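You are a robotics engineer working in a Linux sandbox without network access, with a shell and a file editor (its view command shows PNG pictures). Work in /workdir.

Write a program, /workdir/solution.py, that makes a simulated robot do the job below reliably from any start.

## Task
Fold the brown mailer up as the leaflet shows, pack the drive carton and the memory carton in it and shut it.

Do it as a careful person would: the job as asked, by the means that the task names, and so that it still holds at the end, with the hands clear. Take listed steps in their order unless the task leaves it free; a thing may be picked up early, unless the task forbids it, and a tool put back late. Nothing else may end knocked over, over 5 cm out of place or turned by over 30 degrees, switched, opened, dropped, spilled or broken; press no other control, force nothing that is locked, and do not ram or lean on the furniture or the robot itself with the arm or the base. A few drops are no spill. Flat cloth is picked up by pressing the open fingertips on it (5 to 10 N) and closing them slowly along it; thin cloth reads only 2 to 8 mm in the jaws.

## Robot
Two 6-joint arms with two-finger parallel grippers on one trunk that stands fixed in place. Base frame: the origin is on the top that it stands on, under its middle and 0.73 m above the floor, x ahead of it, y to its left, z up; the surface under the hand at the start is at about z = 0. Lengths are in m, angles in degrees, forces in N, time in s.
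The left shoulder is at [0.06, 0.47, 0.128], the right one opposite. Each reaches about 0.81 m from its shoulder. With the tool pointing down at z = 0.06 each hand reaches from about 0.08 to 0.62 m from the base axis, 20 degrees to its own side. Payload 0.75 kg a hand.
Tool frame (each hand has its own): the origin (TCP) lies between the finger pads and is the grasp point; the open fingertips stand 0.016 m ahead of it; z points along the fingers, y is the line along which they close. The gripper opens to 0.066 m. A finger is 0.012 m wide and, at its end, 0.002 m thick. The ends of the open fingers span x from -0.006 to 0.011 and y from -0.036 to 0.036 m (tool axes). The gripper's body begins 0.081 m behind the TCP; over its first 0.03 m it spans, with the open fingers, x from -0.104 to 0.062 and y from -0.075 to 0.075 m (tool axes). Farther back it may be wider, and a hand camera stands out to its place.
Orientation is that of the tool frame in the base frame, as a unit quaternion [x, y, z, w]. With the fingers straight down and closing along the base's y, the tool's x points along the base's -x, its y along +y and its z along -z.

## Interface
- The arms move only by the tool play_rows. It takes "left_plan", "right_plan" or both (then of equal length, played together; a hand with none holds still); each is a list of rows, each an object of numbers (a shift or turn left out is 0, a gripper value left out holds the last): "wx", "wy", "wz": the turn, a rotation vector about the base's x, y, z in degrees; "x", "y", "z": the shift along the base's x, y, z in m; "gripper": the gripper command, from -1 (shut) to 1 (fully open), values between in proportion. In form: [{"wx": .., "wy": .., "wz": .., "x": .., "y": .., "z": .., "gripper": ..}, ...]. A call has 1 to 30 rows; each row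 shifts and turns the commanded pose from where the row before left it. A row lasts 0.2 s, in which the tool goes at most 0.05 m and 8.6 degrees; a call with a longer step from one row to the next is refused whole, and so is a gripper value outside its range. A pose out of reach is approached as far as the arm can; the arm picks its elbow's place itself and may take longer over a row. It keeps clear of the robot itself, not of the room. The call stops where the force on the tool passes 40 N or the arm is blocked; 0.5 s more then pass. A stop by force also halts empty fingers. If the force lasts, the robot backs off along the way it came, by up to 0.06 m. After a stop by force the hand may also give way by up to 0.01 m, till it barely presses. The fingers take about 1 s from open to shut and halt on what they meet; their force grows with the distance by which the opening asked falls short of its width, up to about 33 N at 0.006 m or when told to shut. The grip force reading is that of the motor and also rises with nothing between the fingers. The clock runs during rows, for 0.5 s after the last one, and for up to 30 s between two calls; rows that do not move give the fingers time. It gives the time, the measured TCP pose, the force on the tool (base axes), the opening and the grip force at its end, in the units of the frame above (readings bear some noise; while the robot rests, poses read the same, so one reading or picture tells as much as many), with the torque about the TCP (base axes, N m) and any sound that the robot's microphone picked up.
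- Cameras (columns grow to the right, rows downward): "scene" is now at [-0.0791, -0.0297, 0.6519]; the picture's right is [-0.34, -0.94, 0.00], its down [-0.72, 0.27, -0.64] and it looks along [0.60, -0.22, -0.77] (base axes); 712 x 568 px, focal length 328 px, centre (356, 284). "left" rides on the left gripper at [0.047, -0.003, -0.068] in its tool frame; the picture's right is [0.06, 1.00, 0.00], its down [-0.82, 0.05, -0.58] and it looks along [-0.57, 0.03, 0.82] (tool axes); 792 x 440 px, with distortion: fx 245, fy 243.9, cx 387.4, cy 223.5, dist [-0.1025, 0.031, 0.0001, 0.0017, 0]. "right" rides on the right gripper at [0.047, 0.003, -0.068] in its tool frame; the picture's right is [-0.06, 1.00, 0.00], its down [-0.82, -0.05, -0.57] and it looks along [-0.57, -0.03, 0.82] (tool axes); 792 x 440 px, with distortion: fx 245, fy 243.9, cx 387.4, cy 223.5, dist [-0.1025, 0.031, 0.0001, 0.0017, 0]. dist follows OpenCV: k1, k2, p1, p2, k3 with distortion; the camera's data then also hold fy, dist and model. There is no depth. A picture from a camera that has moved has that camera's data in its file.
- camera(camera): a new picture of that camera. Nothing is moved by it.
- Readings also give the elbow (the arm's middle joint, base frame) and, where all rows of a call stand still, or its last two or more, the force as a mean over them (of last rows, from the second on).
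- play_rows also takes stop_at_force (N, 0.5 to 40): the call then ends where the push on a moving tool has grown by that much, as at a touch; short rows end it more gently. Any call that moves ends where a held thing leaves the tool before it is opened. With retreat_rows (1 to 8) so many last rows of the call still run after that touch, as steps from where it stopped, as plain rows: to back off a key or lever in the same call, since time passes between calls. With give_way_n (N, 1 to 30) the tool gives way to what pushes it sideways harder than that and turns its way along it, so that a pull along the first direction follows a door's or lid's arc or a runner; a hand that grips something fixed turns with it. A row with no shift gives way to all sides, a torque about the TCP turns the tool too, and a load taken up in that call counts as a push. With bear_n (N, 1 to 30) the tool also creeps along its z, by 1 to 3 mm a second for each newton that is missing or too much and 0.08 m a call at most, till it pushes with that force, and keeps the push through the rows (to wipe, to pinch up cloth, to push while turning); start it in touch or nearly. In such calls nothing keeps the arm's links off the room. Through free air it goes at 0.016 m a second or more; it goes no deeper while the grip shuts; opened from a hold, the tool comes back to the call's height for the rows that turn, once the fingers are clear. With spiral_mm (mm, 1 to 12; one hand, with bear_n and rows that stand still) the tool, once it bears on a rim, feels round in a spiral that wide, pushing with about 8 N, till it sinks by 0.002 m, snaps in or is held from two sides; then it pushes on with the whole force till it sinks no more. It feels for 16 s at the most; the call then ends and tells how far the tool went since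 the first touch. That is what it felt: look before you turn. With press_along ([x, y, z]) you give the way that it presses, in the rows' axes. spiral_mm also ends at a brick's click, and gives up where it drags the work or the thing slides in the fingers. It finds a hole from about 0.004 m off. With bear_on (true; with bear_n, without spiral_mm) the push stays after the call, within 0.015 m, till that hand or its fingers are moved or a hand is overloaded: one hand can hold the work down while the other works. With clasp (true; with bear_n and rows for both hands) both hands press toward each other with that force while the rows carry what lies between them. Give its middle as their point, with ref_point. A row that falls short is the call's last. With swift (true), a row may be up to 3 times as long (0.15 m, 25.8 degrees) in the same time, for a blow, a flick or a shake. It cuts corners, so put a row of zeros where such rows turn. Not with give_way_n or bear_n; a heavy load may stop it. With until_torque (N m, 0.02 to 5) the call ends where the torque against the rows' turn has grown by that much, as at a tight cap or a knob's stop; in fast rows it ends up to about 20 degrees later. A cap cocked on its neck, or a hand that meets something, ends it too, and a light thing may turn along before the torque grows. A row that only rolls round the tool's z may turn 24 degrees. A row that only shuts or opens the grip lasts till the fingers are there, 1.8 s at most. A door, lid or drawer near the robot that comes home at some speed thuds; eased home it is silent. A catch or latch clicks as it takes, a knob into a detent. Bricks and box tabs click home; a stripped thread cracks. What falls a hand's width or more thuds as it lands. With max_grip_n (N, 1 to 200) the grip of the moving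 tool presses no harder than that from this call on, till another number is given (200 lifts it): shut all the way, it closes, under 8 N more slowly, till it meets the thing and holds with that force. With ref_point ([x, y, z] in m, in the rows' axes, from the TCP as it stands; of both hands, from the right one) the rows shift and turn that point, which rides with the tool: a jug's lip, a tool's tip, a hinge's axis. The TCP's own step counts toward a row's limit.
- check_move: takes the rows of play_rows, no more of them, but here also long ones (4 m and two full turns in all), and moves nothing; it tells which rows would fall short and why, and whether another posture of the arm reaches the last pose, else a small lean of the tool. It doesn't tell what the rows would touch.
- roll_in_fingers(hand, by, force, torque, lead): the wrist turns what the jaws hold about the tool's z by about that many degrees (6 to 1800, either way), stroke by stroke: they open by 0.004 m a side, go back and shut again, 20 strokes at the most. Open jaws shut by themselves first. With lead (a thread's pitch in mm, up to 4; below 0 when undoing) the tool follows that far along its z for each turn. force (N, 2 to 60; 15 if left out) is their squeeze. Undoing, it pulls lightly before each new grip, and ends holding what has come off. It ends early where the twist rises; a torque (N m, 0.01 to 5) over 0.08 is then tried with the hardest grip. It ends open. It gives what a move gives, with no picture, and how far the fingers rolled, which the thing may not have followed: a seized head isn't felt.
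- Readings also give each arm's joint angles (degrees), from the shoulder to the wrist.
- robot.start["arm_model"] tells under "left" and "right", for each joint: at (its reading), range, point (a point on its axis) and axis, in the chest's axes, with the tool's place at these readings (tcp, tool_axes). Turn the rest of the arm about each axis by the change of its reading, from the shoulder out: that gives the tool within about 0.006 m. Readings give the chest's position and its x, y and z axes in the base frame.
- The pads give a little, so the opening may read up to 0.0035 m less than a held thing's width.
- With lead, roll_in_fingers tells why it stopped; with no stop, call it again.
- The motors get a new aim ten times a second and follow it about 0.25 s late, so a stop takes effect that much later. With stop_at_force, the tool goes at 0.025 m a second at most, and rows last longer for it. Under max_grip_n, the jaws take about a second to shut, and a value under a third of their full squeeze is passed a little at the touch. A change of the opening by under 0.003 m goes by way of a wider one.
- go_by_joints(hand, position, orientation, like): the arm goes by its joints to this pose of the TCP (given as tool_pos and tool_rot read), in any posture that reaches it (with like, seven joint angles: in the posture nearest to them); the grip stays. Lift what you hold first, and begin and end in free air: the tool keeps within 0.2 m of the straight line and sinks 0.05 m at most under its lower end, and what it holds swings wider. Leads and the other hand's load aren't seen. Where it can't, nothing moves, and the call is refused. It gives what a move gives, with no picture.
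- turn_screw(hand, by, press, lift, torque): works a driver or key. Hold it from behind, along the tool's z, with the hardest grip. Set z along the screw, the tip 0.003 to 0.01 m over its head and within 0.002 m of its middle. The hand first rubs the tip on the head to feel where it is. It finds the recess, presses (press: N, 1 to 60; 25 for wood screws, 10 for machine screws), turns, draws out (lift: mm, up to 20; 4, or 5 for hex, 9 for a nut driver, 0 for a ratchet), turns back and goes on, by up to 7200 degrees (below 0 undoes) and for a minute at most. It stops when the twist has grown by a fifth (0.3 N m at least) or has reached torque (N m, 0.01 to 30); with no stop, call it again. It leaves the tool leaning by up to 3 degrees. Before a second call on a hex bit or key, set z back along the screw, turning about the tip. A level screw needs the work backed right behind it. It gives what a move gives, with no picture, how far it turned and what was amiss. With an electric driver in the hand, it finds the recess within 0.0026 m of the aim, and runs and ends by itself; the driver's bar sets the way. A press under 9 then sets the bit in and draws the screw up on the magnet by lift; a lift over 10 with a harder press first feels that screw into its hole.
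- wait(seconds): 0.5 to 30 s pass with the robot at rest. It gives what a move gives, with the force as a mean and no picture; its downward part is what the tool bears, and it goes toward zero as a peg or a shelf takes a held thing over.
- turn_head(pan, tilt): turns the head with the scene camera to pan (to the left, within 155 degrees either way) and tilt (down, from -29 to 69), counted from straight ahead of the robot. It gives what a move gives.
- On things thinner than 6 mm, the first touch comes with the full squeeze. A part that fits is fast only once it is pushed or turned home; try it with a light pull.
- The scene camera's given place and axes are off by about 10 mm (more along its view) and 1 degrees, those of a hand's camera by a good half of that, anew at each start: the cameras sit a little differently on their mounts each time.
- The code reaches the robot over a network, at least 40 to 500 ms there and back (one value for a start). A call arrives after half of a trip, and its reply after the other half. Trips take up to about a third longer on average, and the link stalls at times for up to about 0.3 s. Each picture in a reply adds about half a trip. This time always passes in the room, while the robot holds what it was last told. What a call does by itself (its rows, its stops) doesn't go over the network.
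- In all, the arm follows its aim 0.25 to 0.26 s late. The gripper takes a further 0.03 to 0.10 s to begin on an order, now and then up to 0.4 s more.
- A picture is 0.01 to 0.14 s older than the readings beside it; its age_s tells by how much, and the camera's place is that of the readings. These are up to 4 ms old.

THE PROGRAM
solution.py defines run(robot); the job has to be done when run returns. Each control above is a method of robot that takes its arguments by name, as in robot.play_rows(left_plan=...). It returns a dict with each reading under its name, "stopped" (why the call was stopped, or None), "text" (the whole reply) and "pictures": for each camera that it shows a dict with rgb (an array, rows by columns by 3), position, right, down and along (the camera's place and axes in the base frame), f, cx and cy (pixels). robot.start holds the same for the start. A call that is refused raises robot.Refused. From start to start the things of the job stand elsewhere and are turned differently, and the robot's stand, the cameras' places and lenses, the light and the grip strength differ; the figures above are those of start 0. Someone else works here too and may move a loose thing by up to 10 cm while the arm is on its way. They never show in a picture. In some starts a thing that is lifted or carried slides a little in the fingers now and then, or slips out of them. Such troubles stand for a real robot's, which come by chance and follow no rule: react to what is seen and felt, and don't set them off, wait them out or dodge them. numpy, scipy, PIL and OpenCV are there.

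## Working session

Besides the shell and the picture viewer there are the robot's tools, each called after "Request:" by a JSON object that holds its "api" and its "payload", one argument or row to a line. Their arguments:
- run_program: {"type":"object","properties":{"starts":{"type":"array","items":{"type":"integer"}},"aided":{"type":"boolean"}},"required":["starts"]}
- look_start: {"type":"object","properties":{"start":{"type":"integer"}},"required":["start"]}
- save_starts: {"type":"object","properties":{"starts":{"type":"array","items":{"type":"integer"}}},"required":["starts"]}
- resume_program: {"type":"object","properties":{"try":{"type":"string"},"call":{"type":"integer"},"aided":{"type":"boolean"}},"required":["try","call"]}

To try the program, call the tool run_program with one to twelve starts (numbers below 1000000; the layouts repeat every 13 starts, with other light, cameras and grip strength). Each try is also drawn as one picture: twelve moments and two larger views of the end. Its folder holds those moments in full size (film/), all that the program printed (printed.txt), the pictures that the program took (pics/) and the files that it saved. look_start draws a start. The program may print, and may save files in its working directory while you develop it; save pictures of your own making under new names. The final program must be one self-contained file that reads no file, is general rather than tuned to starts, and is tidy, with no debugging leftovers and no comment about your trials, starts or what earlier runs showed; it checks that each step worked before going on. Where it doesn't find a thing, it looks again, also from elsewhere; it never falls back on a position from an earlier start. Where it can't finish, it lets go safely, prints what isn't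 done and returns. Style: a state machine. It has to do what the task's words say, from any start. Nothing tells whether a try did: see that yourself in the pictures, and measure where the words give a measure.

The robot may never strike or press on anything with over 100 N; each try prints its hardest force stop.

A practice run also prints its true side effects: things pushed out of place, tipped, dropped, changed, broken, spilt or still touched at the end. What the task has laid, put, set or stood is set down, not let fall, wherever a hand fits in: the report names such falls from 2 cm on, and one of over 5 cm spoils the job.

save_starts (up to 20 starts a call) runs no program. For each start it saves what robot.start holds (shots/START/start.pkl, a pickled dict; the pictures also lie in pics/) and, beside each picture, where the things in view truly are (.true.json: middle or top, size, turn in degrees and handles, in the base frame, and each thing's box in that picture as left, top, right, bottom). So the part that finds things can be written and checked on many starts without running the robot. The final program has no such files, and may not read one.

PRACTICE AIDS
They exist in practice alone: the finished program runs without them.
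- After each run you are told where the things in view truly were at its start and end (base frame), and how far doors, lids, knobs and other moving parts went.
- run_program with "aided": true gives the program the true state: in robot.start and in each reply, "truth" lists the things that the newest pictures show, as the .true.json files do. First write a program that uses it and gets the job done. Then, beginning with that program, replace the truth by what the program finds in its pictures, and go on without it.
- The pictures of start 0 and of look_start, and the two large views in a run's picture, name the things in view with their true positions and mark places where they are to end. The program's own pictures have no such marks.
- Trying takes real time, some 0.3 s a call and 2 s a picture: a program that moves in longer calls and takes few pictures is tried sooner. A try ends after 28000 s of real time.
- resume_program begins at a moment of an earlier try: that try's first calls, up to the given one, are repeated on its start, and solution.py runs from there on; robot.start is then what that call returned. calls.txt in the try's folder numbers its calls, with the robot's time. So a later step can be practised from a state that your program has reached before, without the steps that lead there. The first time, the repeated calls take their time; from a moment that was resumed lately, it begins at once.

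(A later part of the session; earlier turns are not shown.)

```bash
        m = d['brown mailer']; yaw = m['yaw'] - 90; ax = [t['axis'] for n, t in d.items() if n[13:] in ('front wall', 'back wall', 'lid', 'tuck flap')]; s['roll'] = 0
        if ax: a = np.array(ax[0]) * np.sign(ax[0][1]); yaw = np.degrees(np.arctan2(-a[0], a[1])); s['roll'] = np.degrees(np.arcsin(a[2]))
        s.update(x=0, y=0, lift=0, yaw=yaw, tilt=m['tilt']); o = (np.array(m['centre']) - apply(box_of(s), (0, 0, .0015))) * 1e3; s.update(x=o[0], y=o[1], lift=o[2])
    return s
def where():
    f = [x for x in inspect.stack(0) if x.frame.f_locals.get('self').__class__.__name__ == 'DevJob' and x.lineno < DEV_LINE and x.function not in ('look', 'approach', 'carry', 'stroke', 'park', 'step', 'run')]
    return '%s+%d' % (f[0].function, f[0].lineno - f[0].frame.f_code.co_firstlineno) if f else '?'
DEV_LINE = inspect.currentframe().f_lineno
class DevRig(Rig):
    n = 0; truth = []; depth = 0; job = None; clock = 0
    def call(self, name, **a):
        r = Rig.call(self, name, **a); self.n += 1; self.clock = r.get('clock', self.clock)
        if name == 'camera' and r.get('truth'): self.truth = r['truth'] if a['camera'] == 'scene' else self.truth + r['truth']
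        s = [l for l in r['text'].split('\n') if 'heard' in l or 'reach' in l]
        if r['stopped'] or s: log(self.n, '!!', where(), re.sub(r'\(the readings.*|; the commanded.*', '', r['stopped'] or ''), [l[:70] for l in s])
        return r
    def move(self, paths, *a, **k):
        self.depth += 1; r = Rig.move(self, paths, *a, **k); self.depth -= 1
        if not self.depth: self.report({*paths, *(k.get('grip') or {})})
        return r
    def place(self, paths, *a, **k):
        self.depth += 1; r = Rig.place(self, paths, *a, **k); self.depth -= 1; self.report(paths); return r
    def report(self, hands):
        inv = np.linalg.inv(self.job.box); out = []
        for h in sorted(hands):
            a = self.arms[h]; p = apply(inv @ a.tool, TIP) * 1e3; g = apply(inv @ a.goal, TIP) * 1e3; I = lambda v: str(np.round(v).astype(int))
            out += [h[0].upper() + I(p), 'e' + I(p - g), 'F' + I(a.force @ self.job.box[:3, :3]), 'o%.1f' % (a.opening * 1e3)] + ([I(np.degrees(a.joints))] if DRY else [])
        log(self.n, 'mv', where(), *out)
        if self.job.state in VERBOSE and not DRY:
            self.call('camera', camera='scene'); T = true_shape(self.truth); log(self.n, '   true', brief(T), *['%s=%.0f' % (short(k), T[k]) for k in CREASES if k in T and abs(T[k] - self.job.told.get(k, 0)) > 1.5]); self.job.told.update(T)
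def brief(s): return '(%.0f %.0f y%.1f t%.0f l%.0f r%.0f)' % tuple(s.get(k, 0) for k in ('x', 'y', 'yaw', 'tilt', 'lift', 'roll'))
_Rig = Rig
class DevJob(Job):
    state = ''; gauge = np.eye(4)
    def __init__(self, robot):
        Job.__init__(self, robot); self.rig.__class__ = DevRig; self.rig.job = self; self.told = {}
    def step(self, state):
        self.state = state; log(self.rig.n, '==', state, 'clock %.0f' % self.rig.clock); self.save(); nxt = Job.step(self, state)
        if state == 'survey' and not DRY:
            T = true_shape(self.rig.truth); log('cal', *[np.degrees(a.offset) for a in self.arms.values()], brief(self.shape), brief(T))
            if 'x' in T: self.gauge = self.box @ np.linalg.inv(box_of({**T, 'lift': 0, 'tilt': 0, 'roll': 0}))
        if nxt in getattr(self, 'until', ()): self.state = nxt; self.save(); log(self.rig.n, '== until', nxt); return 'done'
        return nxt
    def look(self, spread, expect=None, hands=(), scan=None, **k):
        if DRY:
            self.shape.update(expect or {}); self.fit = 1
            for n in scan or {}:
                if n not in (expect or {}): self.shape[n] = 23
            return 0
        guess = {**self.shape, **(expect or {})}
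        try: return Job.look(self, spread, expect, hands, scan, **k)
        finally:
            T = true_shape(self.rig.truth); S = self.shape; out = []
            if 'x' in T: e = np.linalg.inv(self.gauge @ box_of(T)) @ self.box; out = ['err', (apply(e, (0, 0, .03)) * 1e3 - [0, 0, 30]).round().astype(int), np.degrees(spin_of(e[:3, :3])).round().astype(int)]
            log(self.rig.n, 'look', where(), 'fit %.2f' % self.fit, brief(S), *out, *['%s=%s/%.0f' % (short(k), '%.0f' % T[k] if k in T else '?', S.get(k, 0)) for k in CREASES if k in (scan or {}) or k in T and (abs(T[k] - self.told.get(k, 0)) > 2.5 or k in spread and abs(T[k] - S.get(k, 0)) > 4)])
            self.told.update(T); pickle.dump(dict(guess=guess, spread=spread, scan=scan, hands=hands, shape=S, true=T, gauge=self.gauge, errors=self.eyes.errors, mounts=self.eyes.mounts, offsets={h: a.offset for h, a in self.arms.items()}, joints={h: a.read_joints for h, a in self.arms.items()}, where=where()), open('look_%03d.pkl' % self.rig.n, 'wb'))
    def save(self):
        d = lambda o, *no: {k: v for k, v in o.__dict__.items() if k not in no}
        pickle.dump((d(self, 'rig', 'arms', 'eyes', 'until'), d(self.rig, 'robot', 'arms', 'job'), {h: d(a) for h, a in self.arms.items()}, d(self.eyes, 'rig')), open('ck_%s.pkl' % self.rig.n, 'wb'))
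    @classmethod
    def load(cls, robot, run, tag):
        def make(c, d): o = c.__new__(c); o.__dict__.update(d); return o
        j, r, arms, e = pickle.load(open(glob.glob('/workdir/runs/%s*/ck_%s.pkl' % (run, tag))[0], 'rb'))
        self = make(cls, j); self.rig = make(DevRig, r); self.rig.robot = robot; self.rig.job = self; self.arms = self.rig.arms = {h: make(Arm, a) for h, a in arms.items()}; self.eyes = make(Eyes, e); self.eyes.rig = self.rig
        return self
def go(robot, run=None, tag=None, until=(), verbose=()):
    VERBOSE.update(verbose); job = DevJob.load(robot, run, tag) if run else DevJob(robot); job.until = until
    try: job.run(job.state or 'survey')
    finally: log(job.rig.n, '== end clock %.0f' % job.rig.clock)
    return job
_print = print
def print(*a): log('PRINT', *a); _print(*a)
E
cat > dev/x.sh <<'E'
#!/bin/bash
# x.sh "args of go()"
cd /workdir; cat src/core.py src/blank.py src/see.py src/job.py src/dev.py > solution.py; printf '\n\ndef run(robot):\n    go(robot, %s)\n' "$1" >> solution.py; python3 -m py_compile solution.py
E
cat > dev/lg.sh <<'E'
#!/bin/bash
# lg.sh [regex] [run prefix]
r=${2:-$(ls /workdir/runs | tail -1 | cut -c1-3)}
for d in /workdir/runs/${r}*; do echo "#### $(basename $d)"; grep -E "${1:-.}" $d/log.txt | sed -E 's/  */ /g; s/\[ /[/g'; grep -A22 Traceback $d/printed.txt | tail -8; done
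E
python3 - <<'E'
s=open('/workdir/dev/dry.py').read()
a=s.index("S.DevRig.call=call")
s=s[:a]+'''S.DevRig.call=call; S.Arm.FRICTION=S.Arm.FRICTION*0; S.require=lambda c,p:None
LAY=dict(x=331,y=2,yaw=-7.7) if len(sys.argv)<3 else dict(zip(('x','y','yaw'),map(float,sys.argv[2:5])))
S.Eyes.view=lambda s,n: type('V',(),{})(); S.Eyes.register=lambda *a:0; S.Eyes.calibrate=lambda s,v,b:dict(LAY); S.hunt_shape=lambda *a:[dict(LAY)]; S.agreement=lambda *a:1
S.find_carton=lambda v,c,*a: S.on_table(*{'d':(.315,-.391),'m':(.216,-.375)}[c.name[0]],81)
S.DevJob.save=lambda s:None
_l=S.DevJob.load.__func__
def load(cls,*a):
    g=_l(cls,*a)
    for arm in g.arms.values(): arm.command=arm.reading; arm.lag=arm.lag*0; arm.aim=arm.joints
    return g
S.DevJob.load=classmethod(load)
S.run(Dry()); print(open('log.txt').read() if sys.argv[1:2]==['v'] else ''.join(l for l in open('log.txt') if 'WARN' in l or 'PRINT' in l) or 'ok')
'''
s=s.replace("if w: S.log(self.n,'WARN',*w)","if w: S.log(self.n,'WARN',S.where(),*w)")
s=s.replace("            d,j=cKDTree","""            for h in S.HANDS:
                if rows[h]:
                    dp=(np.hypot(C[h][:,0],C[h][:,1])-.03).min()
                    if dp<.025: extra.add('%s post'%h)
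                    if self.job.state in ('fold_ears','raise_side','roll_inner','press_tabs','pack','fold_wings','fold_flap','shut_lid','grip_front') and h!=self.job.holder or S.where().startswith('park'):
                        d,j=tree.query(C[h][250:]); k=d.argmin()
                        if d[k]<.007: extra.add('%s.%s/%s'%(h[0],PN[2+k//125],S.short(list(S.PANELS)[GP[j[k]]])))
            d,j=cKDTree""").replace("        w=[]\n","        w=sorted(extra)\n").replace("res={}; gap=1;","extra=set(); Fr=S.frames_of(self.job.shape); tree=cKDTree(np.einsum('nij,nj->ni',Fr[GP,:3,:3],GX)+Fr[GP,:3,3]); gap=1;")
s=s.replace("class Dry:","""import cv2
G=[(i,(x/1e3,y/1e3,.0015)) for i,p in enumerate(S.PANELS.values()) for x in range(-294,123,5) for y in range(-230,231,5) if cv2.pointPolygonTest(np.float32(p[3]),(x,y),False)>=0]
GP=np.array([g[0] for g in G]); GX=np.array([g[1] for g in G])
class Dry:""")
open('/workdir/dev/dry.py','w').write(s)
E
dev/x.sh ""; time python3 dev/dry.py
```

```text
Traceback (most recent call last):
  File "/workdir/solution.py", line 1291, in go
    try: job.run(job.state or 'survey')
         ~~~~~~~^^^^^^^^^^^^^^^^^^^^^^^
  File "/workdir/solution.py", line 748, in run
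    state = self.step(state)
  File "/workdir/solution.py", line 1261, in step
    self.state = state; log(self.rig.n, '==', state, 'clock %.0f' % self.rig.clock); self.save(); nxt = Job.step(self, state)
                        ~~~^^^^^^^^^^^^^^^^^^^^^^^^^^^^^^^^^^^^^^^^^^^^^^^^^^^^^^^^
  File "/workdir/solution.py", line 1216, in log
    def log(*a): print(*a, file=LOG, flush=True)
                 ~~~~~^^^^^^^^^^^^^^^^^^^^^^^^^^
TypeError: print() got an unexpected keyword argument 'file'

During handling of the above exception, another exception occurred:

Traceback (most recent call last):
  File "/workdir/dev/dry.py", line 74, in <module>
    S.run(Dry()); print(open('log.txt').read() if sys.argv[1:2]==['v'] else ''.join(l for l in open('log.txt') if 'WARN' in l or 'PRINT' in l) or 'ok')
    ~~~~~^^^^^^^
  File "/workdir/solution.py", line 1299, in run
    go(robot, )
    ~~^^^^^^^^^
  File "/workdir/solution.py", line 1292, in go
    finally: log(job.rig.n, '== end clock %.0f' % job.rig.clock)
             ~~~^^^^^^^^^^^^^^^^^^^^^^^^^^^^^^^^^^^^^^^^^^^^^^^^
  File "/workdir/solution.py", line 1216, in log
    def log(*a): print(*a, file=LOG, flush=True)
                 ~~~~~^^^^^^^^^^^^^^^^^^^^^^^^^^
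TypeError: print() got an unexpected keyword argument 'file'

real	0m1.350s
user	0m1.251s
sys	0m0.158s
```

```bash
cd /workdir; ls; wc -l src/*.py dev/*; cat src/dev.py; cat dev/x.sh dev/dry.py dev/lg.sh
```

```text
__pycache__
dev
log.txt
pics
runs
shots
solution.py
src
start0
     106 src/blank.py
     246 src/core.py
      86 src/dev.py
     524 src/job.py
     333 src/see.py
     185 src/stage.py
     155 src/stage_old.py
      21 dev/an1.py
      15 dev/cal1.py
      47 dev/cal2.py
      96 dev/cal2_011_start10.pkl
      92 dev/cal2_011_start8.pkl
      39 dev/cal3.py
      45 dev/cal_011_start10.pkl
      39 dev/cal_011_start8.pkl
      20 dev/col.py
      74 dev/dry.py
      78 dev/fit0.py
      18 dev/fit1.py
     818 dev/fr1.pkl
      21 dev/fr1.py
      17 dev/fr2.py
      26 dev/gen_cal.py
      23 dev/geo.py
      33 dev/kin.py
       4 dev/lg.sh
      67 dev/lib0.py
      23 dev/m.py
       2 dev/mk.sh
   78785 dev/mos.npy
      43 dev/opt.py
      17 dev/rect.py
      15 dev/stiff.py
      25 dev/tips.py
      34 dev/vt.py
       3 dev/x.sh
   82175 total


# ---------------------------------------------------------------- DEV ONLY
import pickle, os, sys, glob, time, inspect, copy
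np.set_printoptions(precision=1, suppress=True, linewidth=200)
LOG = open('log.txt', 'w'); DRY = 'dry' in os.getcwd(); VERBOSE = set()
def log(*a): print(*a, file=LOG, flush=True)
NAMES = {'front wall': 'front', 'back wall': 'back', 'lid': 'lid', 'tuck flap': 'flap'}
for w, sd in (('left', -1), ('right', 1)):
    for a, b in (('inner wall', 'inner'), ('wall top', 'top'), ('outer wall', 'outer'), ('front ear', 'front ear'), ('back ear', 'back ear'), ('lid wing', 'wing')): NAMES[w + ' ' + a] = (b, sd)
def short(k): return {'front': 'F', 'back': 'B', 'lid': 'Lid', 'flap': 'Flap'}.get(k, k) if isinstance(k, str) else 'rl'[k[1] > 0] + '.' + {'inner': 'in', 'outer': 'S', 'front ear': 'fe', 'back ear': 'be', 'wing': 'w'}.get(k[0], k[0])
def true_shape(truth):
    d = {t['name']: t for t in truth}; s = {NAMES[n[13:]]: t['now'] for n, t in d.items() if n[13:] in NAMES}
    if 'brown mailer' in d:
        m = d['brown mailer']; yaw = m['yaw'] - 90; ax = [t['axis'] for n, t in d.items() if n[13:] in ('front wall', 'back wall', 'lid', 'tuck flap')]; s['roll'] = 0
        if ax: a = np.array(ax[0]) * np.sign(ax[0][1]); yaw = np.degrees(np.arctan2(-a[0], a[1])); s['roll'] = np.degrees(np.arcsin(a[2]))
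        s.update(x=0, y=0, lift=0, yaw=yaw, tilt=m['tilt']); o = (np.array(m['centre']) - apply(box_of(s), (0, 0, .0015))) * 1e3; s.update(x=o[0], y=o[1], lift=o[2])
    return s
def where():
    f = [x for x in inspect.stack(0) if x.frame.f_locals.get('self').__class__.__name__ == 'DevJob' and x.lineno < DEV_LINE and x.function not in ('look', 'approach', 'carry', 'stroke', 'park', 'step', 'run')]
    return '%s+%d' % (f[0].function, f[0].lineno - f[0].frame.f_code.co_firstlineno) if f else '?'
DEV_LINE = inspect.currentframe().f_lineno
class DevRig(Rig):
    n = 0; truth = []; depth = 0; job = None; clock = 0
    def call(self, name, **a):
        r = Rig.call(self, name, **a); self.n += 1; self.clock = r.get('clock', self.clock)
        if name == 'camera' and r.get('truth'): self.truth = r['truth'] if a['camera'] == 'scene' else self.truth + r['truth']
        s = [l for l in r['text'].split('\n') if 'heard' in l or 'reach' in l]
        if r['stopped'] or s: log(self.n, '!!', where(), re.sub(r'\(the readings.*|; the commanded.*', '', r['stopped'] or ''), [l[:70] for l in s])
        return r
    def move(self, paths, *a, **k):
        self.depth += 1; r = Rig.move(self, paths, *a, **k); self.depth -= 1
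        if not self.depth: self.report({*paths, *(k.get('grip') or {})})
        return r
    def place(self, paths, *a, **k):
        self.depth += 1; r = Rig.place(self, paths, *a, **k); self.depth -= 1; self.report(paths); return r
    def report(self, hands):
        inv = np.linalg.inv(self.job.box); out = []
        for h in sorted(hands):
            a = self.arms[h]; p = apply(inv @ a.tool, TIP) * 1e3; g = apply(inv @ a.goal, TIP) * 1e3; I = lambda v: str(np.round(v).astype(int))
            out += [h[0].upper() + I(p), 'e' + I(p - g), 'F' + I(a.force @ self.job.box[:3, :3]), 'o%.1f' % (a.opening * 1e3)] + ([I(np.degrees(a.joints))] if DRY else [])
        log(self.n, 'mv', where(), *out)
        if self.job.state in VERBOSE and not DRY:
            self.call('camera', camera='scene'); T = true_shape(self.truth); log(self.n, '   true', brief(T), *['%s=%.0f' % (short(k), T[k]) for k in CREASES if k in T and abs(T[k] - self.job.told.get(k, 0)) > 1.5]); self.job.told.update(T)
def brief(s): return '(%.0f %.0f y%.1f t%.0f l%.0f r%.0f)' % tuple(s.get(k, 0) for k in ('x', 'y', 'yaw', 'tilt', 'lift', 'roll'))
_Rig = Rig
class DevJob(Job):
    state = ''; gauge = np.eye(4)
    def __init__(self, robot):
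        Job.__init__(self, robot); self.rig.__class__ = DevRig; self.rig.job = self; self.told = {}
    def step(self, state):
        self.state = state; log(self.rig.n, '==', state, 'clock %.0f' % self.rig.clock); self.save(); nxt = Job.step(self, state)
        if state == 'survey' and not DRY:
            T = true_shape(self.rig.truth); log('cal', *[np.degrees(a.offset) for a in self.arms.values()], brief(self.shape), brief(T))
            if 'x' in T: self.gauge = self.box @ np.linalg.inv(box_of({**T, 'lift': 0, 'tilt': 0, 'roll': 0}))
        if nxt in getattr(self, 'until', ()): self.state = nxt; self.save(); log(self.rig.n, '== until', nxt); return 'done'
        return nxt
    def look(self, spread, expect=None, hands=(), scan=None, **k):
        if DRY:
            self.shape.update(expect or {}); self.fit = 1
            for n in scan or {}:
                if n not in (expect or {}): self.shape[n] = 23
            return 0
        guess = {**self.shape, **(expect or {})}
        try: return Job.look(self, spread, expect, hands, scan, **k)
        finally:
            T = true_shape(self.rig.truth); S = self.shape; out = []
            if 'x' in T: e = np.linalg.inv(self.gauge @ box_of(T)) @ self.box; out = ['err', (apply(e, (0, 0, .03)) * 1e3 - [0, 0, 30]).round().astype(int), np.degrees(spin_of(e[:3, :3])).round().astype(int)]
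            log(self.rig.n, 'look', where(), 'fit %.2f' % self.fit, brief(S), *out, *['%s=%s/%.0f' % (short(k), '%.0f' % T[k] if k in T else '?', S.get(k, 0)) for k in CREASES if k in (scan or {}) or k in T and (abs(T[k] - self.told.get(k, 0)) > 2.5 or k in spread and abs(T[k] - S.get(k, 0)) > 4)])
            self.told.update(T); pickle.dump(dict(guess=guess, spread=spread, scan=scan, hands=hands, shape=S, true=T, gauge=self.gauge, errors=self.eyes.errors, mounts=self.eyes.mounts, offsets={h: a.offset for h, a in self.arms.items()}, joints={h: a.read_joints for h, a in self.arms.items()}, where=where()), open('look_%03d.pkl' % self.rig.n, 'wb'))
    def save(self):
        d = lambda o, *no: {k: v for k, v in o.__dict__.items() if k not in no}
        pickle.dump((d(self, 'rig', 'arms', 'eyes', 'until'), d(self.rig, 'robot', 'arms', 'job'), {h: d(a) for h, a in self.arms.items()}, d(self.eyes, 'rig')), open('ck_%s.pkl' % self.rig.n, 'wb'))
    @classmethod
    def load(cls, robot, run, tag):
        def make(c, d): o = c.__new__(c); o.__dict__.update(d); return o
        j, r, arms, e = pickle.load(open(glob.glob('/workdir/runs/%s*/ck_%s.pkl' % (run, tag))[0], 'rb'))
        self = make(cls, j); self.rig = make(DevRig, r); self.rig.robot = robot; self.rig.job = self; self.arms = self.rig.arms = {h: make(Arm, a) for h, a in arms.items()}; self.eyes = make(Eyes, e); self.eyes.rig = self.rig
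        return self
def go(robot, run=None, tag=None, until=(), verbose=()):
    VERBOSE.update(verbose); job = DevJob.load(robot, run, tag) if run else DevJob(robot); job.until = until
    try: job.run(job.state or 'survey')
    finally: log(job.rig.n, '== end clock %.0f' % job.rig.clock)
    return job
_print = print
def print(*a): log('PRINT', *a); _print(*a)
#!/bin/bash
# x.sh "args of go()"
cd /workdir; cat src/core.py src/blank.py src/see.py src/job.py src/dev.py > solution.py; printf '\n\ndef run(robot):\n    go(robot, %s)\n' "$1" >> solution.py; python3 -m py_compile solution.py
#!/usr/bin/env python3
"""dry run of solution.py on a perfect robot: reach, wrist singularity, hand clearance"""
import sys,os,pickle,glob,numpy as np
from scipy.spatial.transform import Rotation as Rot
os.makedirs('/tmp/dry',exist_ok=True); os.chdir('/tmp/dry'); sys.path.insert(0,'/workdir')
import solution as S
def hull(op):
    h=op/2
    parts=[]
    for s in (-1,1):
        parts.append(np.array([(x,s*y,z) for z,xs,ys in ((.016,(-.003,.009),(h,h+.002)),(-.06,(-.028,.028),(h,h+.034))) for x in xs for y in ys]))
    box=lambda xs,ys,zs: np.array([(x,y,z) for x in xs for y in ys for z in zs])
    parts+=[box((-.02,.02),(-.075,.075),(-.072,-.108)),box((-.125,-.07),(-.023,.023),(-.08,-.135)),box((.03,.062),(-.012,.012),(-.06,-.09)),box((-.035,.035),(-.035,.035),(-.108,-.26))]
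    return parts
def cloud(op):
    u=np.linspace(0,1,5); W=np.array([[a*b*c for a in (1-i,i) for b in (1-j,j) for c in (1-k,k)] for i in u for j in u for k in u])
    return np.concatenate([W@p for p in hull(op)])
from scipy.spatial import cKDTree
PN=['f-','f+','rail','d405','cam','wrist']
import cv2
G=[(i,(x/1e3,y/1e3,.0015)) for i,p in enumerate(S.PANELS.values()) for x in range(-294,123,5) for y in range(-230,231,5) if cv2.pointPolygonTest(np.float32(p[3]),(x,y),False)>=0]
GP=np.array([g[0] for g in G]); GX=np.array([g[1] for g in G])
class Dry:
    Refused=RuntimeError
    def __init__(s): s.start=pickle.load(open('/workdir/shots/8/start.pkl','rb')); s.rig=None
    def __getattr__(s,n): return lambda **a: dict(text='',stopped=None,pictures={a.get('camera'):None})
def call(self,name,**a):
    self.n+=1
    if name=='play_rows':
        rows={h:a.get(h+'_plan') for h in S.HANDS}; n=max(len(r or []) for r in rows.values()); pitch={}; extra=set(); Fr=S.frames_of(self.job.shape); tree=cKDTree(np.einsum('nij,nj->ni',Fr[GP,:3,:3],GX)+Fr[GP,:3,3]); gap=1; low={}
        for h in S.HANDS:
            arm=self.arms[h]
            if not hasattr(arm,'sim'): arm.sim=arm.reading.copy()
        for i in range(n):
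            C={}
            for h in S.HANDS:
                arm=self.arms[h]
                if rows[h]:
                    r=rows[h][i]; g=lambda *k: np.array([r.get(x,0.) for x in k])
                    arm.sim=S.pose(arm.sim[:3,3]+g('x','y','z'),S.spin(np.radians(g('wx','wy','wz')))@arm.sim[:3,:3])
                    if 'gripper' in r: arm.opening=(r['gripper']+1)/2*.066
                    arm.read_joints=arm.solve(arm.sim,arm.read_joints); arm.reading=arm.chain(arm.read_joints)[0]
                    pitch[h]=min(pitch.get(h,999),abs(np.degrees(arm.read_joints[4])))
                C[h]=S.apply(arm.tool,cloud(arm.opening)); low[h]=min(low.get(h,1),C[h][250:,2].min())
            for h in S.HANDS:
                if rows[h]:
                    dp=(np.hypot(C[h][:,0],C[h][:,1])-.03).min()
                    if dp<.025: extra.add('%s post'%h)
                    if self.job.state in ('fold_ears','raise_side','roll_inner','press_tabs','pack','fold_wings','fold_flap','shut_lid','grip_front') and h!=self.job.holder or S.where().startswith('park'):
                        d,j=tree.query(C[h][250:]); k=d.argmin()
                        if d[k]<.007: extra.add('%s.%s/%s'%(h[0],PN[2+k//125],S.short(list(S.PANELS)[GP[j[k]]])))
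            d,j=cKDTree(C['left']).query(C['right']); k=d.argmin()
            if d[k]<gap: gap=d[k]; who='L.%s/R.%s row %d/%d'%(PN[j[k]//125],PN[k//125],i,n)
        w=sorted(extra)
        for h in pitch:
            arm=self.arms[h]; q=np.degrees(arm.read_joints); m=np.minimum(q-np.degrees(arm.range[:,0]),np.degrees(arm.range[:,1])-q)
            if pitch[h]<14: w.append('%s pitch %.0f'%(h,pitch[h]))
            if m.min()<5 or q[2]>165: w.append('%s limit %s'%(h,q.round()))
            if low[h]<.012: w.append('%s body low %.0f'%(h,low[h]*1e3))
        if gap<.02: w.append('gap %.0f %s'%(gap*1e3,who))
        if w: S.log(self.n,'WARN',S.where(),*w)
    return dict(text='',stopped=None,pictures={a.get('camera'):None})
S.DevRig.call=call; S.Arm.FRICTION=S.Arm.FRICTION*0; S.require=lambda c,p:None
LAY=dict(x=331,y=2,yaw=-7.7) if len(sys.argv)<3 else dict(zip(('x','y','yaw'),map(float,sys.argv[2:5])))
S.Eyes.view=lambda s,n: type('V',(),{})(); S.Eyes.register=lambda *a:0; S.Eyes.calibrate=lambda s,v,b:dict(LAY); S.hunt_shape=lambda *a:[dict(LAY)]; S.agreement=lambda *a:1
S.find_carton=lambda v,c,*a: S.on_table(*{'d':(.315,-.391),'m':(.216,-.375)}[c.name[0]],81)
S.DevJob.save=lambda s:None
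_l=S.DevJob.load.__func__
def load(cls,*a):
    g=_l(cls,*a)
    for arm in g.arms.values(): arm.command=arm.reading; arm.lag=arm.lag*0; arm.aim=arm.joints
    return g
S.DevJob.load=classmethod(load)
S.run(Dry()); print(open('log.txt').read() if sys.argv[1:2]==['v'] else ''.join(l for l in open('log.txt') if 'WARN' in l or 'PRINT' in l) or 'ok')
#!/bin/bash
# lg.sh [regex] [run prefix]
r=${2:-$(ls /workdir/runs | tail -1 | cut -c1-3)}
for d in /workdir/runs/${r}*; do echo "#### $(basename $d)"; grep -E "${1:-.}" $d/log.txt | sed -E 's/  */ /g; s/\[ /[/g'; grep -A22 Traceback $d/printed.txt | tail -8; done
```

```bash
cd /workdir; cat src/core.py src/blank.py
```

```text
"""Folds a flat mailer into a box, packs two cartons in it and shuts it, with two arms."""
import re
from collections import Counter, namedtuple
from functools import lru_cache

import cv2
import numpy as np
from scipy.fft import fft2, ifft2, next_fast_len
from scipy.ndimage import map_coordinates
from scipy.optimize import least_squares
from scipy.spatial.transform import Rotation

HANDS = ("left", "right")
X, Y, Z = np.eye(3)


class Failed(Exception):
    """A step did not do what it should."""


# ---------------------------------------------------------------- poses (4 x 4 matrices)

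def spin(vector):
    """Rotation matrix of a rotation vector in radians."""
    return cv2.Rodrigues(np.asarray(vector, float))[0]


def spin_of(matrix):
    return Rotation.from_matrix(matrix).as_rotvec()


def pose(position=(0, 0, 0), rotation=np.eye(3)):
    result = np.eye(4)
    result[:3, :3], result[:3, 3] = rotation, position
    return result


def turn(axis, degrees, point=(0, 0, 0)):
    """Turn about an axis through a point."""
    rotation = spin(np.radians(degrees) * np.asarray(axis, float))
    return pose(point - rotation @ point, rotation)


def apply(frame, points):
    return np.asarray(points, float) @ frame[:3, :3].T + frame[:3, 3]


def yaw_of(frame):
    return np.degrees(np.arctan2(frame[1, 0], frame[0, 0]))


def on_table(x, y, yaw):
    return pose((x, y, 0)) @ turn(Z, yaw)


def cos_sin(degrees):
    return np.cos(np.radians(degrees)), np.sin(np.radians(degrees))


def pointing(heading, dip, roll=0):
    """Hand turned to a heading and dipped below level; without roll its jaws close level."""
    level = np.array([[0, 0, 1], [0, 1, 0], [-1, 0, 0]])
    return (turn(Z, heading) @ turn(Y, dip) @ turn(X, roll))[:3, :3] @ level


def between(a, b, share, point):
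    """Pose on the way from a to b, along which the given tool point runs straight."""
    rotation = spin(share * spin_of(b[:3, :3] @ a[:3, :3].T)) @ a[:3, :3]
    return pose(apply(a, point) * (1 - share) + apply(b, point) * share - rotation @ point, rotation)


# ---------------------------------------------------------------- arms

TIP = np.array([0.003, 0, 0.016])
OPEN = 0.066


def jaws(opening):
    """The gripper command for an opening."""
    return float(np.clip(2 * opening / OPEN - 1, -1, 1))


class Arm:
    """Kinematics of one arm, with the errors of its readings and the lag of its soft joints."""
    JOINTS = [0, 1, 3, 4, 5, 6]
    FRICTION = np.radians([0.15, 0.8, 0.65, 0.25, 0.3, 0.15])

    def __init__(self, hand, start):
        model, self.hand = start["arm_model"][hand], hand
        chest = pose(start["chest position"], np.transpose(start["chest axes"]))
        axes = np.array(model["axis"], float)[self.JOINTS] @ chest[:3, :3].T
        self.axes = axes / np.linalg.norm(axes, axis=1)[:, None]
        self.points = apply(chest, np.array(model["point"])[self.JOINTS])
        self.zero = np.radians(model["at"])[self.JOINTS]
        self.range = np.radians(model["range"])[self.JOINTS]
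        self.rest = chest @ pose(model["tcp"], Rotation.from_matrix(np.transpose(model["tool_axes"])).as_matrix())
        self.offset = np.zeros(6)       # true joint angles less the read ones
        self.lag = np.zeros(6)          # read joint angles less the commanded ones, friction aside
        self.sense = np.zeros(6)        # the way each joint last turned
        self.read(start)
        self.command = self.reading
        self.aim = self.joints

    def chain(self, joints):
        """Tool pose and Jacobian."""
        frame, axes, points = np.eye(4), [], []
        for axis, point, angle in zip(self.axes, self.points, joints - self.zero):
            axes.append(frame[:3, :3] @ axis)
            points.append(apply(frame, point))
            frame = frame @ turn(axis, np.degrees(angle), point)
        frame = frame @ self.rest
        return frame, np.c_[np.cross(axes, frame[:3, 3] - points), axes].T

    def solve(self, goal, joints):
        """Joint angles near the given ones that bring the tool to the goal."""
        for _ in range(30):
            frame, jacobian = self.chain(joints)
            error = np.r_[goal[:3, 3] - frame[:3, 3], spin_of(goal[:3, :3] @ frame[:3, :3].T)]
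            if np.abs(error).max() < 2e-5:
                break
            step = np.linalg.solve(jacobian.T @ jacobian + 1e-5 * np.eye(6), jacobian.T @ error)
            joints = np.clip(joints + step / max(1, np.abs(step).max() / 0.4), *self.range.T)
        return joints

    def read(self, reply):
        hand = self.hand
        self.reading = pose(reply[hand + "_tool_pos"], Rotation.from_quat(reply[hand + "_tool_rot"]).as_matrix())
        self.read_joints = self.solve(self.reading, np.radians(reply[hand + "_joint angles"])[self.JOINTS])
        self.opening = reply[hand + "_opening"]
        self.force = np.array(reply[hand + "_wrist_force"])

    @property
    def joints(self):
        return self.read_joints + self.offset

    @property
    def tool(self):
        return self.chain(self.joints)[0]

    @property
    def goal(self):
        return self.chain(self.aim)[0]

    def learn_lag(self):
        """Take the present shortfall of a free hand as the lag to be made up for."""
        commanded = self.solve(self.command, self.read_joints)
        self.lag = self.read_joints - commanded + self.FRICTION * self.sense
        self.aim = self.joints

    def row_to(self, goal, haste):
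        """The next row of a plan: it leads the goal by the lag and the friction."""
        joints = self.solve(goal, self.aim)
        self.sense = np.clip(self.sense + np.clip((joints - self.aim) / np.radians(0.12), -haste, haste), -1, 1)
        self.aim = joints
        command = self.chain(joints - self.offset - self.lag + self.FRICTION * self.sense)[0]
        shift = command[:3, 3] - self.command[:3, 3]
        twist = np.degrees(spin_of(command[:3, :3] @ self.command[:3, :3].T))
        shift /= max(1, np.linalg.norm(shift) / 0.049)
        twist /= max(1, np.linalg.norm(twist) / 8.5)
        self.command = pose(self.command[:3, 3] + shift, spin(np.radians(twist)) @ self.command[:3, :3])
        return dict(zip(("x", "y", "z", "wx", "wy", "wz"), map(float, np.r_[shift, twist])))


class Rig:
    """Both arms, moved in true coordinates."""

    def __init__(self, robot):
        self.robot = robot
        self.arms = {hand: Arm(hand, robot.start) for hand in HANDS}
        self.clicks = 0

    def call(self, name, **arguments):
        reply = getattr(self.robot, name)(**arguments)
        if "left_tool_pos" in reply:
            self.clicks += " ".join(re.findall(r"heard:.*", reply["text"])).count("click")
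            for arm in self.arms.values():
                arm.read(reply)
        return reply

    def plan(self, paths, speed, grip, hold):
        """Rows that lead the hands through their poses in step, and the pose that each row is bound for."""
        last = {hand: self.arms[hand].goal for hand in paths}
        plans, bound = {hand: [] for hand in {*paths, *grip}}, []
        opening = {hand: self.arms[hand].opening for hand in grip}
        for index in range(max(map(len, paths.values()), default=0)):
            goals = {hand: path[min(index, len(path) - 1)] for hand, path in paths.items()}
            shift = max(np.linalg.norm(apply(goals[hand], TIP) - apply(last[hand], TIP)) for hand in paths)
            twist = max(np.linalg.norm(spin_of(goals[hand][:3, :3] @ last[hand][:3, :3].T)) for hand in paths)
            count = int(max(shift / (0.2 * speed), np.degrees(twist) / min(6.5, 2 + 40 * speed))) + 1
            for step in range(1, count + 1):
                bound.append(index)
                for hand in paths:
                    goal = between(last[hand], goals[hand], step / count, TIP)
                    plans[hand].append(self.arms[hand].row_to(goal, haste=40 * speed))
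                    if isinstance(grip.get(hand), list):
                        opening[hand] += (grip[hand][min(index, len(grip[hand]) - 1)] - opening[hand]) / (count + 1 - step)
                        plans[hand][-1]["gripper"] = jaws(opening[hand])
            last = goals
        bound += [bound[-1] if bound else 0] * max(hold, not bound)
        for hand, plan in plans.items():
            plan += [{"x": 0.0} for _ in range(len(bound) - len(plan))]
            if hand in grip and not isinstance(grip[hand], list):
                plan[0]["gripper"] = jaws(grip[hand])
        return plans, bound

    def move(self, paths, speed=0.15, grip=None, free=True, hold=0, again=2, **options):
        """Lead the hands through their lists of poses, going on after a stop so many times.

        Returns why it was stopped for good, or None."""
        grip = grip or {}
        paths = {hand: list(path) if isinstance(path, list) else [path] for hand, path in paths.items()}
        for hand in paths:
            if free is True or hand in (free or ()):
                self.arms[hand].learn_lag()
        plans, bound = self.plan(paths, speed, grip, hold)
        for first in range(0, len(bound), 30):
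            rows = {hand + "_plan": plan[first:first + 30] for hand, plan in plans.items()}
            reply = self.call("play_rows", **rows, **options)
            stopped = reply["stopped"] or ("out of reach" if "out of reach" in reply["text"] else None)
            if not stopped:
                continue
            for hand in plans:
                arm = self.arms[hand]
                arm.command, arm.aim = arm.reading, arm.joints
            row = re.search(r"row (\d+)", stopped)
            if not again or not row:
                return stopped
            index = bound[min(first + int(row[1]), len(bound)) - 1]
            paths = {hand: path[min(index, len(path) - 1):] for hand, path in paths.items()}
            grip = {hand: value[min(index, len(value) - 1):] if isinstance(value, list) else value for hand, value in grip.items()}
            return self.move(paths, 0.7 * speed, grip, False, hold, again - 1, **options)
        return None

    def miss(self, hand, goal):
        return np.linalg.norm(apply(goal, TIP) - apply(self.arms[hand].tool, TIP))

    def place(self, paths, tolerance=0.0015, **options):
        """Move free hands, then correct them until they stand where they should."""
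        stopped = self.move(paths, **options)
        goals = {hand: path[-1] if isinstance(path, list) else path for hand, path in paths.items()}
        for _ in range(4):
            off = {hand: goal for hand, goal in goals.items() if self.miss(hand, goal) > tolerance}
            if stopped or not off:
                break
            stopped = self.move(off)
        return stopped


# ---------------------------------------------------------------- the mailer
# Box frame: origin under the middle of the floor, x toward the front wall, y to the left.
# Its measures are in mm and degrees. A side is +1 (left) or -1 (right).

def panels():
    """Each panel of the flat blank: the panel it hangs on, its crease's axis and place, and its
    outline, which runs from one end of that crease round to the other."""
    def mirrored(half):
        return half + [(x, -y) for x, y in reversed(half)]

    table = {
        "floor": (None, X, (0, 0), mirrored([(-59, 98), (59, 98)])),
        "front": ("floor", -Y, (59, 0), mirrored([(59, 95), (122, 95)])),
        "back": ("floor", Y, (-59, 0), mirrored([(-59, 95), (-122, 95)])),
        "lid": ("back", Y, (-122, 0), mirrored([(-122, 86.8), (-236.3, 86.8)])),
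        "flap": ("lid", Y, (-236.3, 0), mirrored([(-236.3, 82), (-276, 82), (-289, 77), (-294, 64)])),
    }
    ear = [(61, 95), (61, 149), (105, 149), (120, 124), (120, 95)]
    wing = [(-123, 86.8), (-132, 111), (-147, 127), (-168, 141), (-212, 141), (-230, 86.8)]
    for side in (1, -1):
        for name, parent, crease, outline in (
                ("front ear", "front", 95, ear),
                ("back ear", "back", 95, [(-x, y) for x, y in ear]),
                ("wing", "lid", 86.8, wing),
                ("outer", "floor", 98, [(-59, 98), (-59, 161), (59, 161), (59, 98)]),
                ("top", ("outer", side), 161, [(-57, 161), (-57, 168), (57, 168), (57, 161)]),
                ("inner", ("top", side), 168, [(-56, 168), (-54, 231), (54, 231), (56, 168)])):
            table[name, side] = (parent, side * X, (0, side * crease), [(x, side * y) for x, y in outline])
    return table


PANELS = panels()
CREASES = [name for name in PANELS if name != "floor"]
HALF = 1.5      # half the card's thickness


def folded(name, angles):
    """Carries a panel from the flat blank to where the creases' angles put it."""
    parent, axis, crease, _ = PANELS[name]
    own = turn(axis, angles.get(name, 0), np.array([*crease, HALF]) / 1000)
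    return own if parent is None else folded(parent, angles) @ own


def box_of(shape):
    """The box frame of a shape: a dict with the creases' angles, the place (x, y, yaw) that the floor
    would have if it lay on the table, and how it is tipped (tilt, roll, lift) about its back crease."""
    crease = np.array([-59, 0, HALF]) / 1000
    return (on_table(shape["x"] / 1000, shape["y"] / 1000, shape["yaw"]) @ pose((0, 0, shape.get("lift", 0) / 1000))
            @ turn(X, shape.get("roll", 0), crease) @ turn(-Y, shape.get("tilt", 0), crease))


def frames_of(shape):
    """Where each panel of a shape is, in the base frame."""
    frames = {"floor": box_of(shape)}
    for name in CREASES:
        parent, axis, crease, _ = PANELS[name]
        frames[name] = frames[parent] @ turn(axis, shape.get(name, 0), np.array([*crease, HALF]) / 1000)
    return np.array(list(frames.values()))


def pieces():
    """The blank's cut edges and creases in short pieces: panel, middle, direction, way out of the panel."""
    rows = []
    for index, (name, (_, _, _, outline)) in enumerate(PANELS.items()):
        corners = np.array(outline, float)
        children = [PANELS[child][3] for child in CREASES if PANELS[child][0] == name]
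        for number, (a, b) in enumerate(zip(corners, np.roll(corners, -1, axis=0))):
            length = np.linalg.norm(b - a)
            along = (b - a) / length
            out = np.array([along[1], -along[0]])
            out *= np.sign(out @ (a - corners.mean(0)))
            own_crease = number == len(corners) - 1 and name != "floor"
            if length < 10 or any(abs((child[0] - a) @ out) + abs((child[-1] - a) @ out) < 1 for child in children):
                continue
            count = round(length / 11)
            rows += [(index, [*(a + (b - a) * (step + 0.5) / count), HALF], [*along, 0], [*out, 0], own_crease)
                     for step in range(count)]
    panel, middle, along, out, crease = map(np.array, zip(*rows))
    return panel, middle / 1000, along, out, crease


PIECE_PANEL, PIECE_MIDDLE, PIECE_ALONG, PIECE_OUT, PIECE_IS_CREASE = pieces()


def edges_seen(shape, eye):
    """The pieces that an eye sees of a shape, and where each shows on its panel."""
    frames = frames_of(shape)
    eyes = np.einsum("pji,pj->pi", frames[:, :3, :3], eye - frames[:, :3, 3])
    sight = eyes[PIECE_PANEL] - PIECE_MIDDLE
    on_face = PIECE_IS_CREASE | ((sight * PIECE_OUT).sum(1) < 0)
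    spots = PIECE_MIDDLE + np.outer(on_face * np.sign(sight[:, 2]), Z) * HALF / 1000
    points = np.einsum("nij,nj->ni", frames[PIECE_PANEL, :3, :3], spots) + frames[PIECE_PANEL, :3, 3]
    seen = np.ones(len(points), bool)
    for index, (frame, local_eye, panel) in enumerate(zip(frames, eyes, PANELS.values())):
        local = (points - frame[:3, 3]) @ frame[:3, :3]
        share = (HALF / 1000 - local[:, 2]) / (local_eye[2] - local[:, 2] + 1e-9)
        hit = (local + share[:, None] * (local_eye - local))[:, :2] * 1000
        corners = np.array(panel[3], float)
        sides = np.roll(corners, -1, axis=0) - corners
        inward = sides[:, 0] * (hit[:, None, 1] - corners[:, 1]) - sides[:, 1] * (hit[:, None, 0] - corners[:, 0])
        inside = (inward > 0).all(1) | (inward < 0).all(1)
        behind = (share * np.linalg.norm(local_eye - local, axis=1) > 0.003) & (share < 1)
        seen &= ~(inside & behind & (PIECE_PANEL != index))
    return np.flatnonzero(seen), spots[seen]
```

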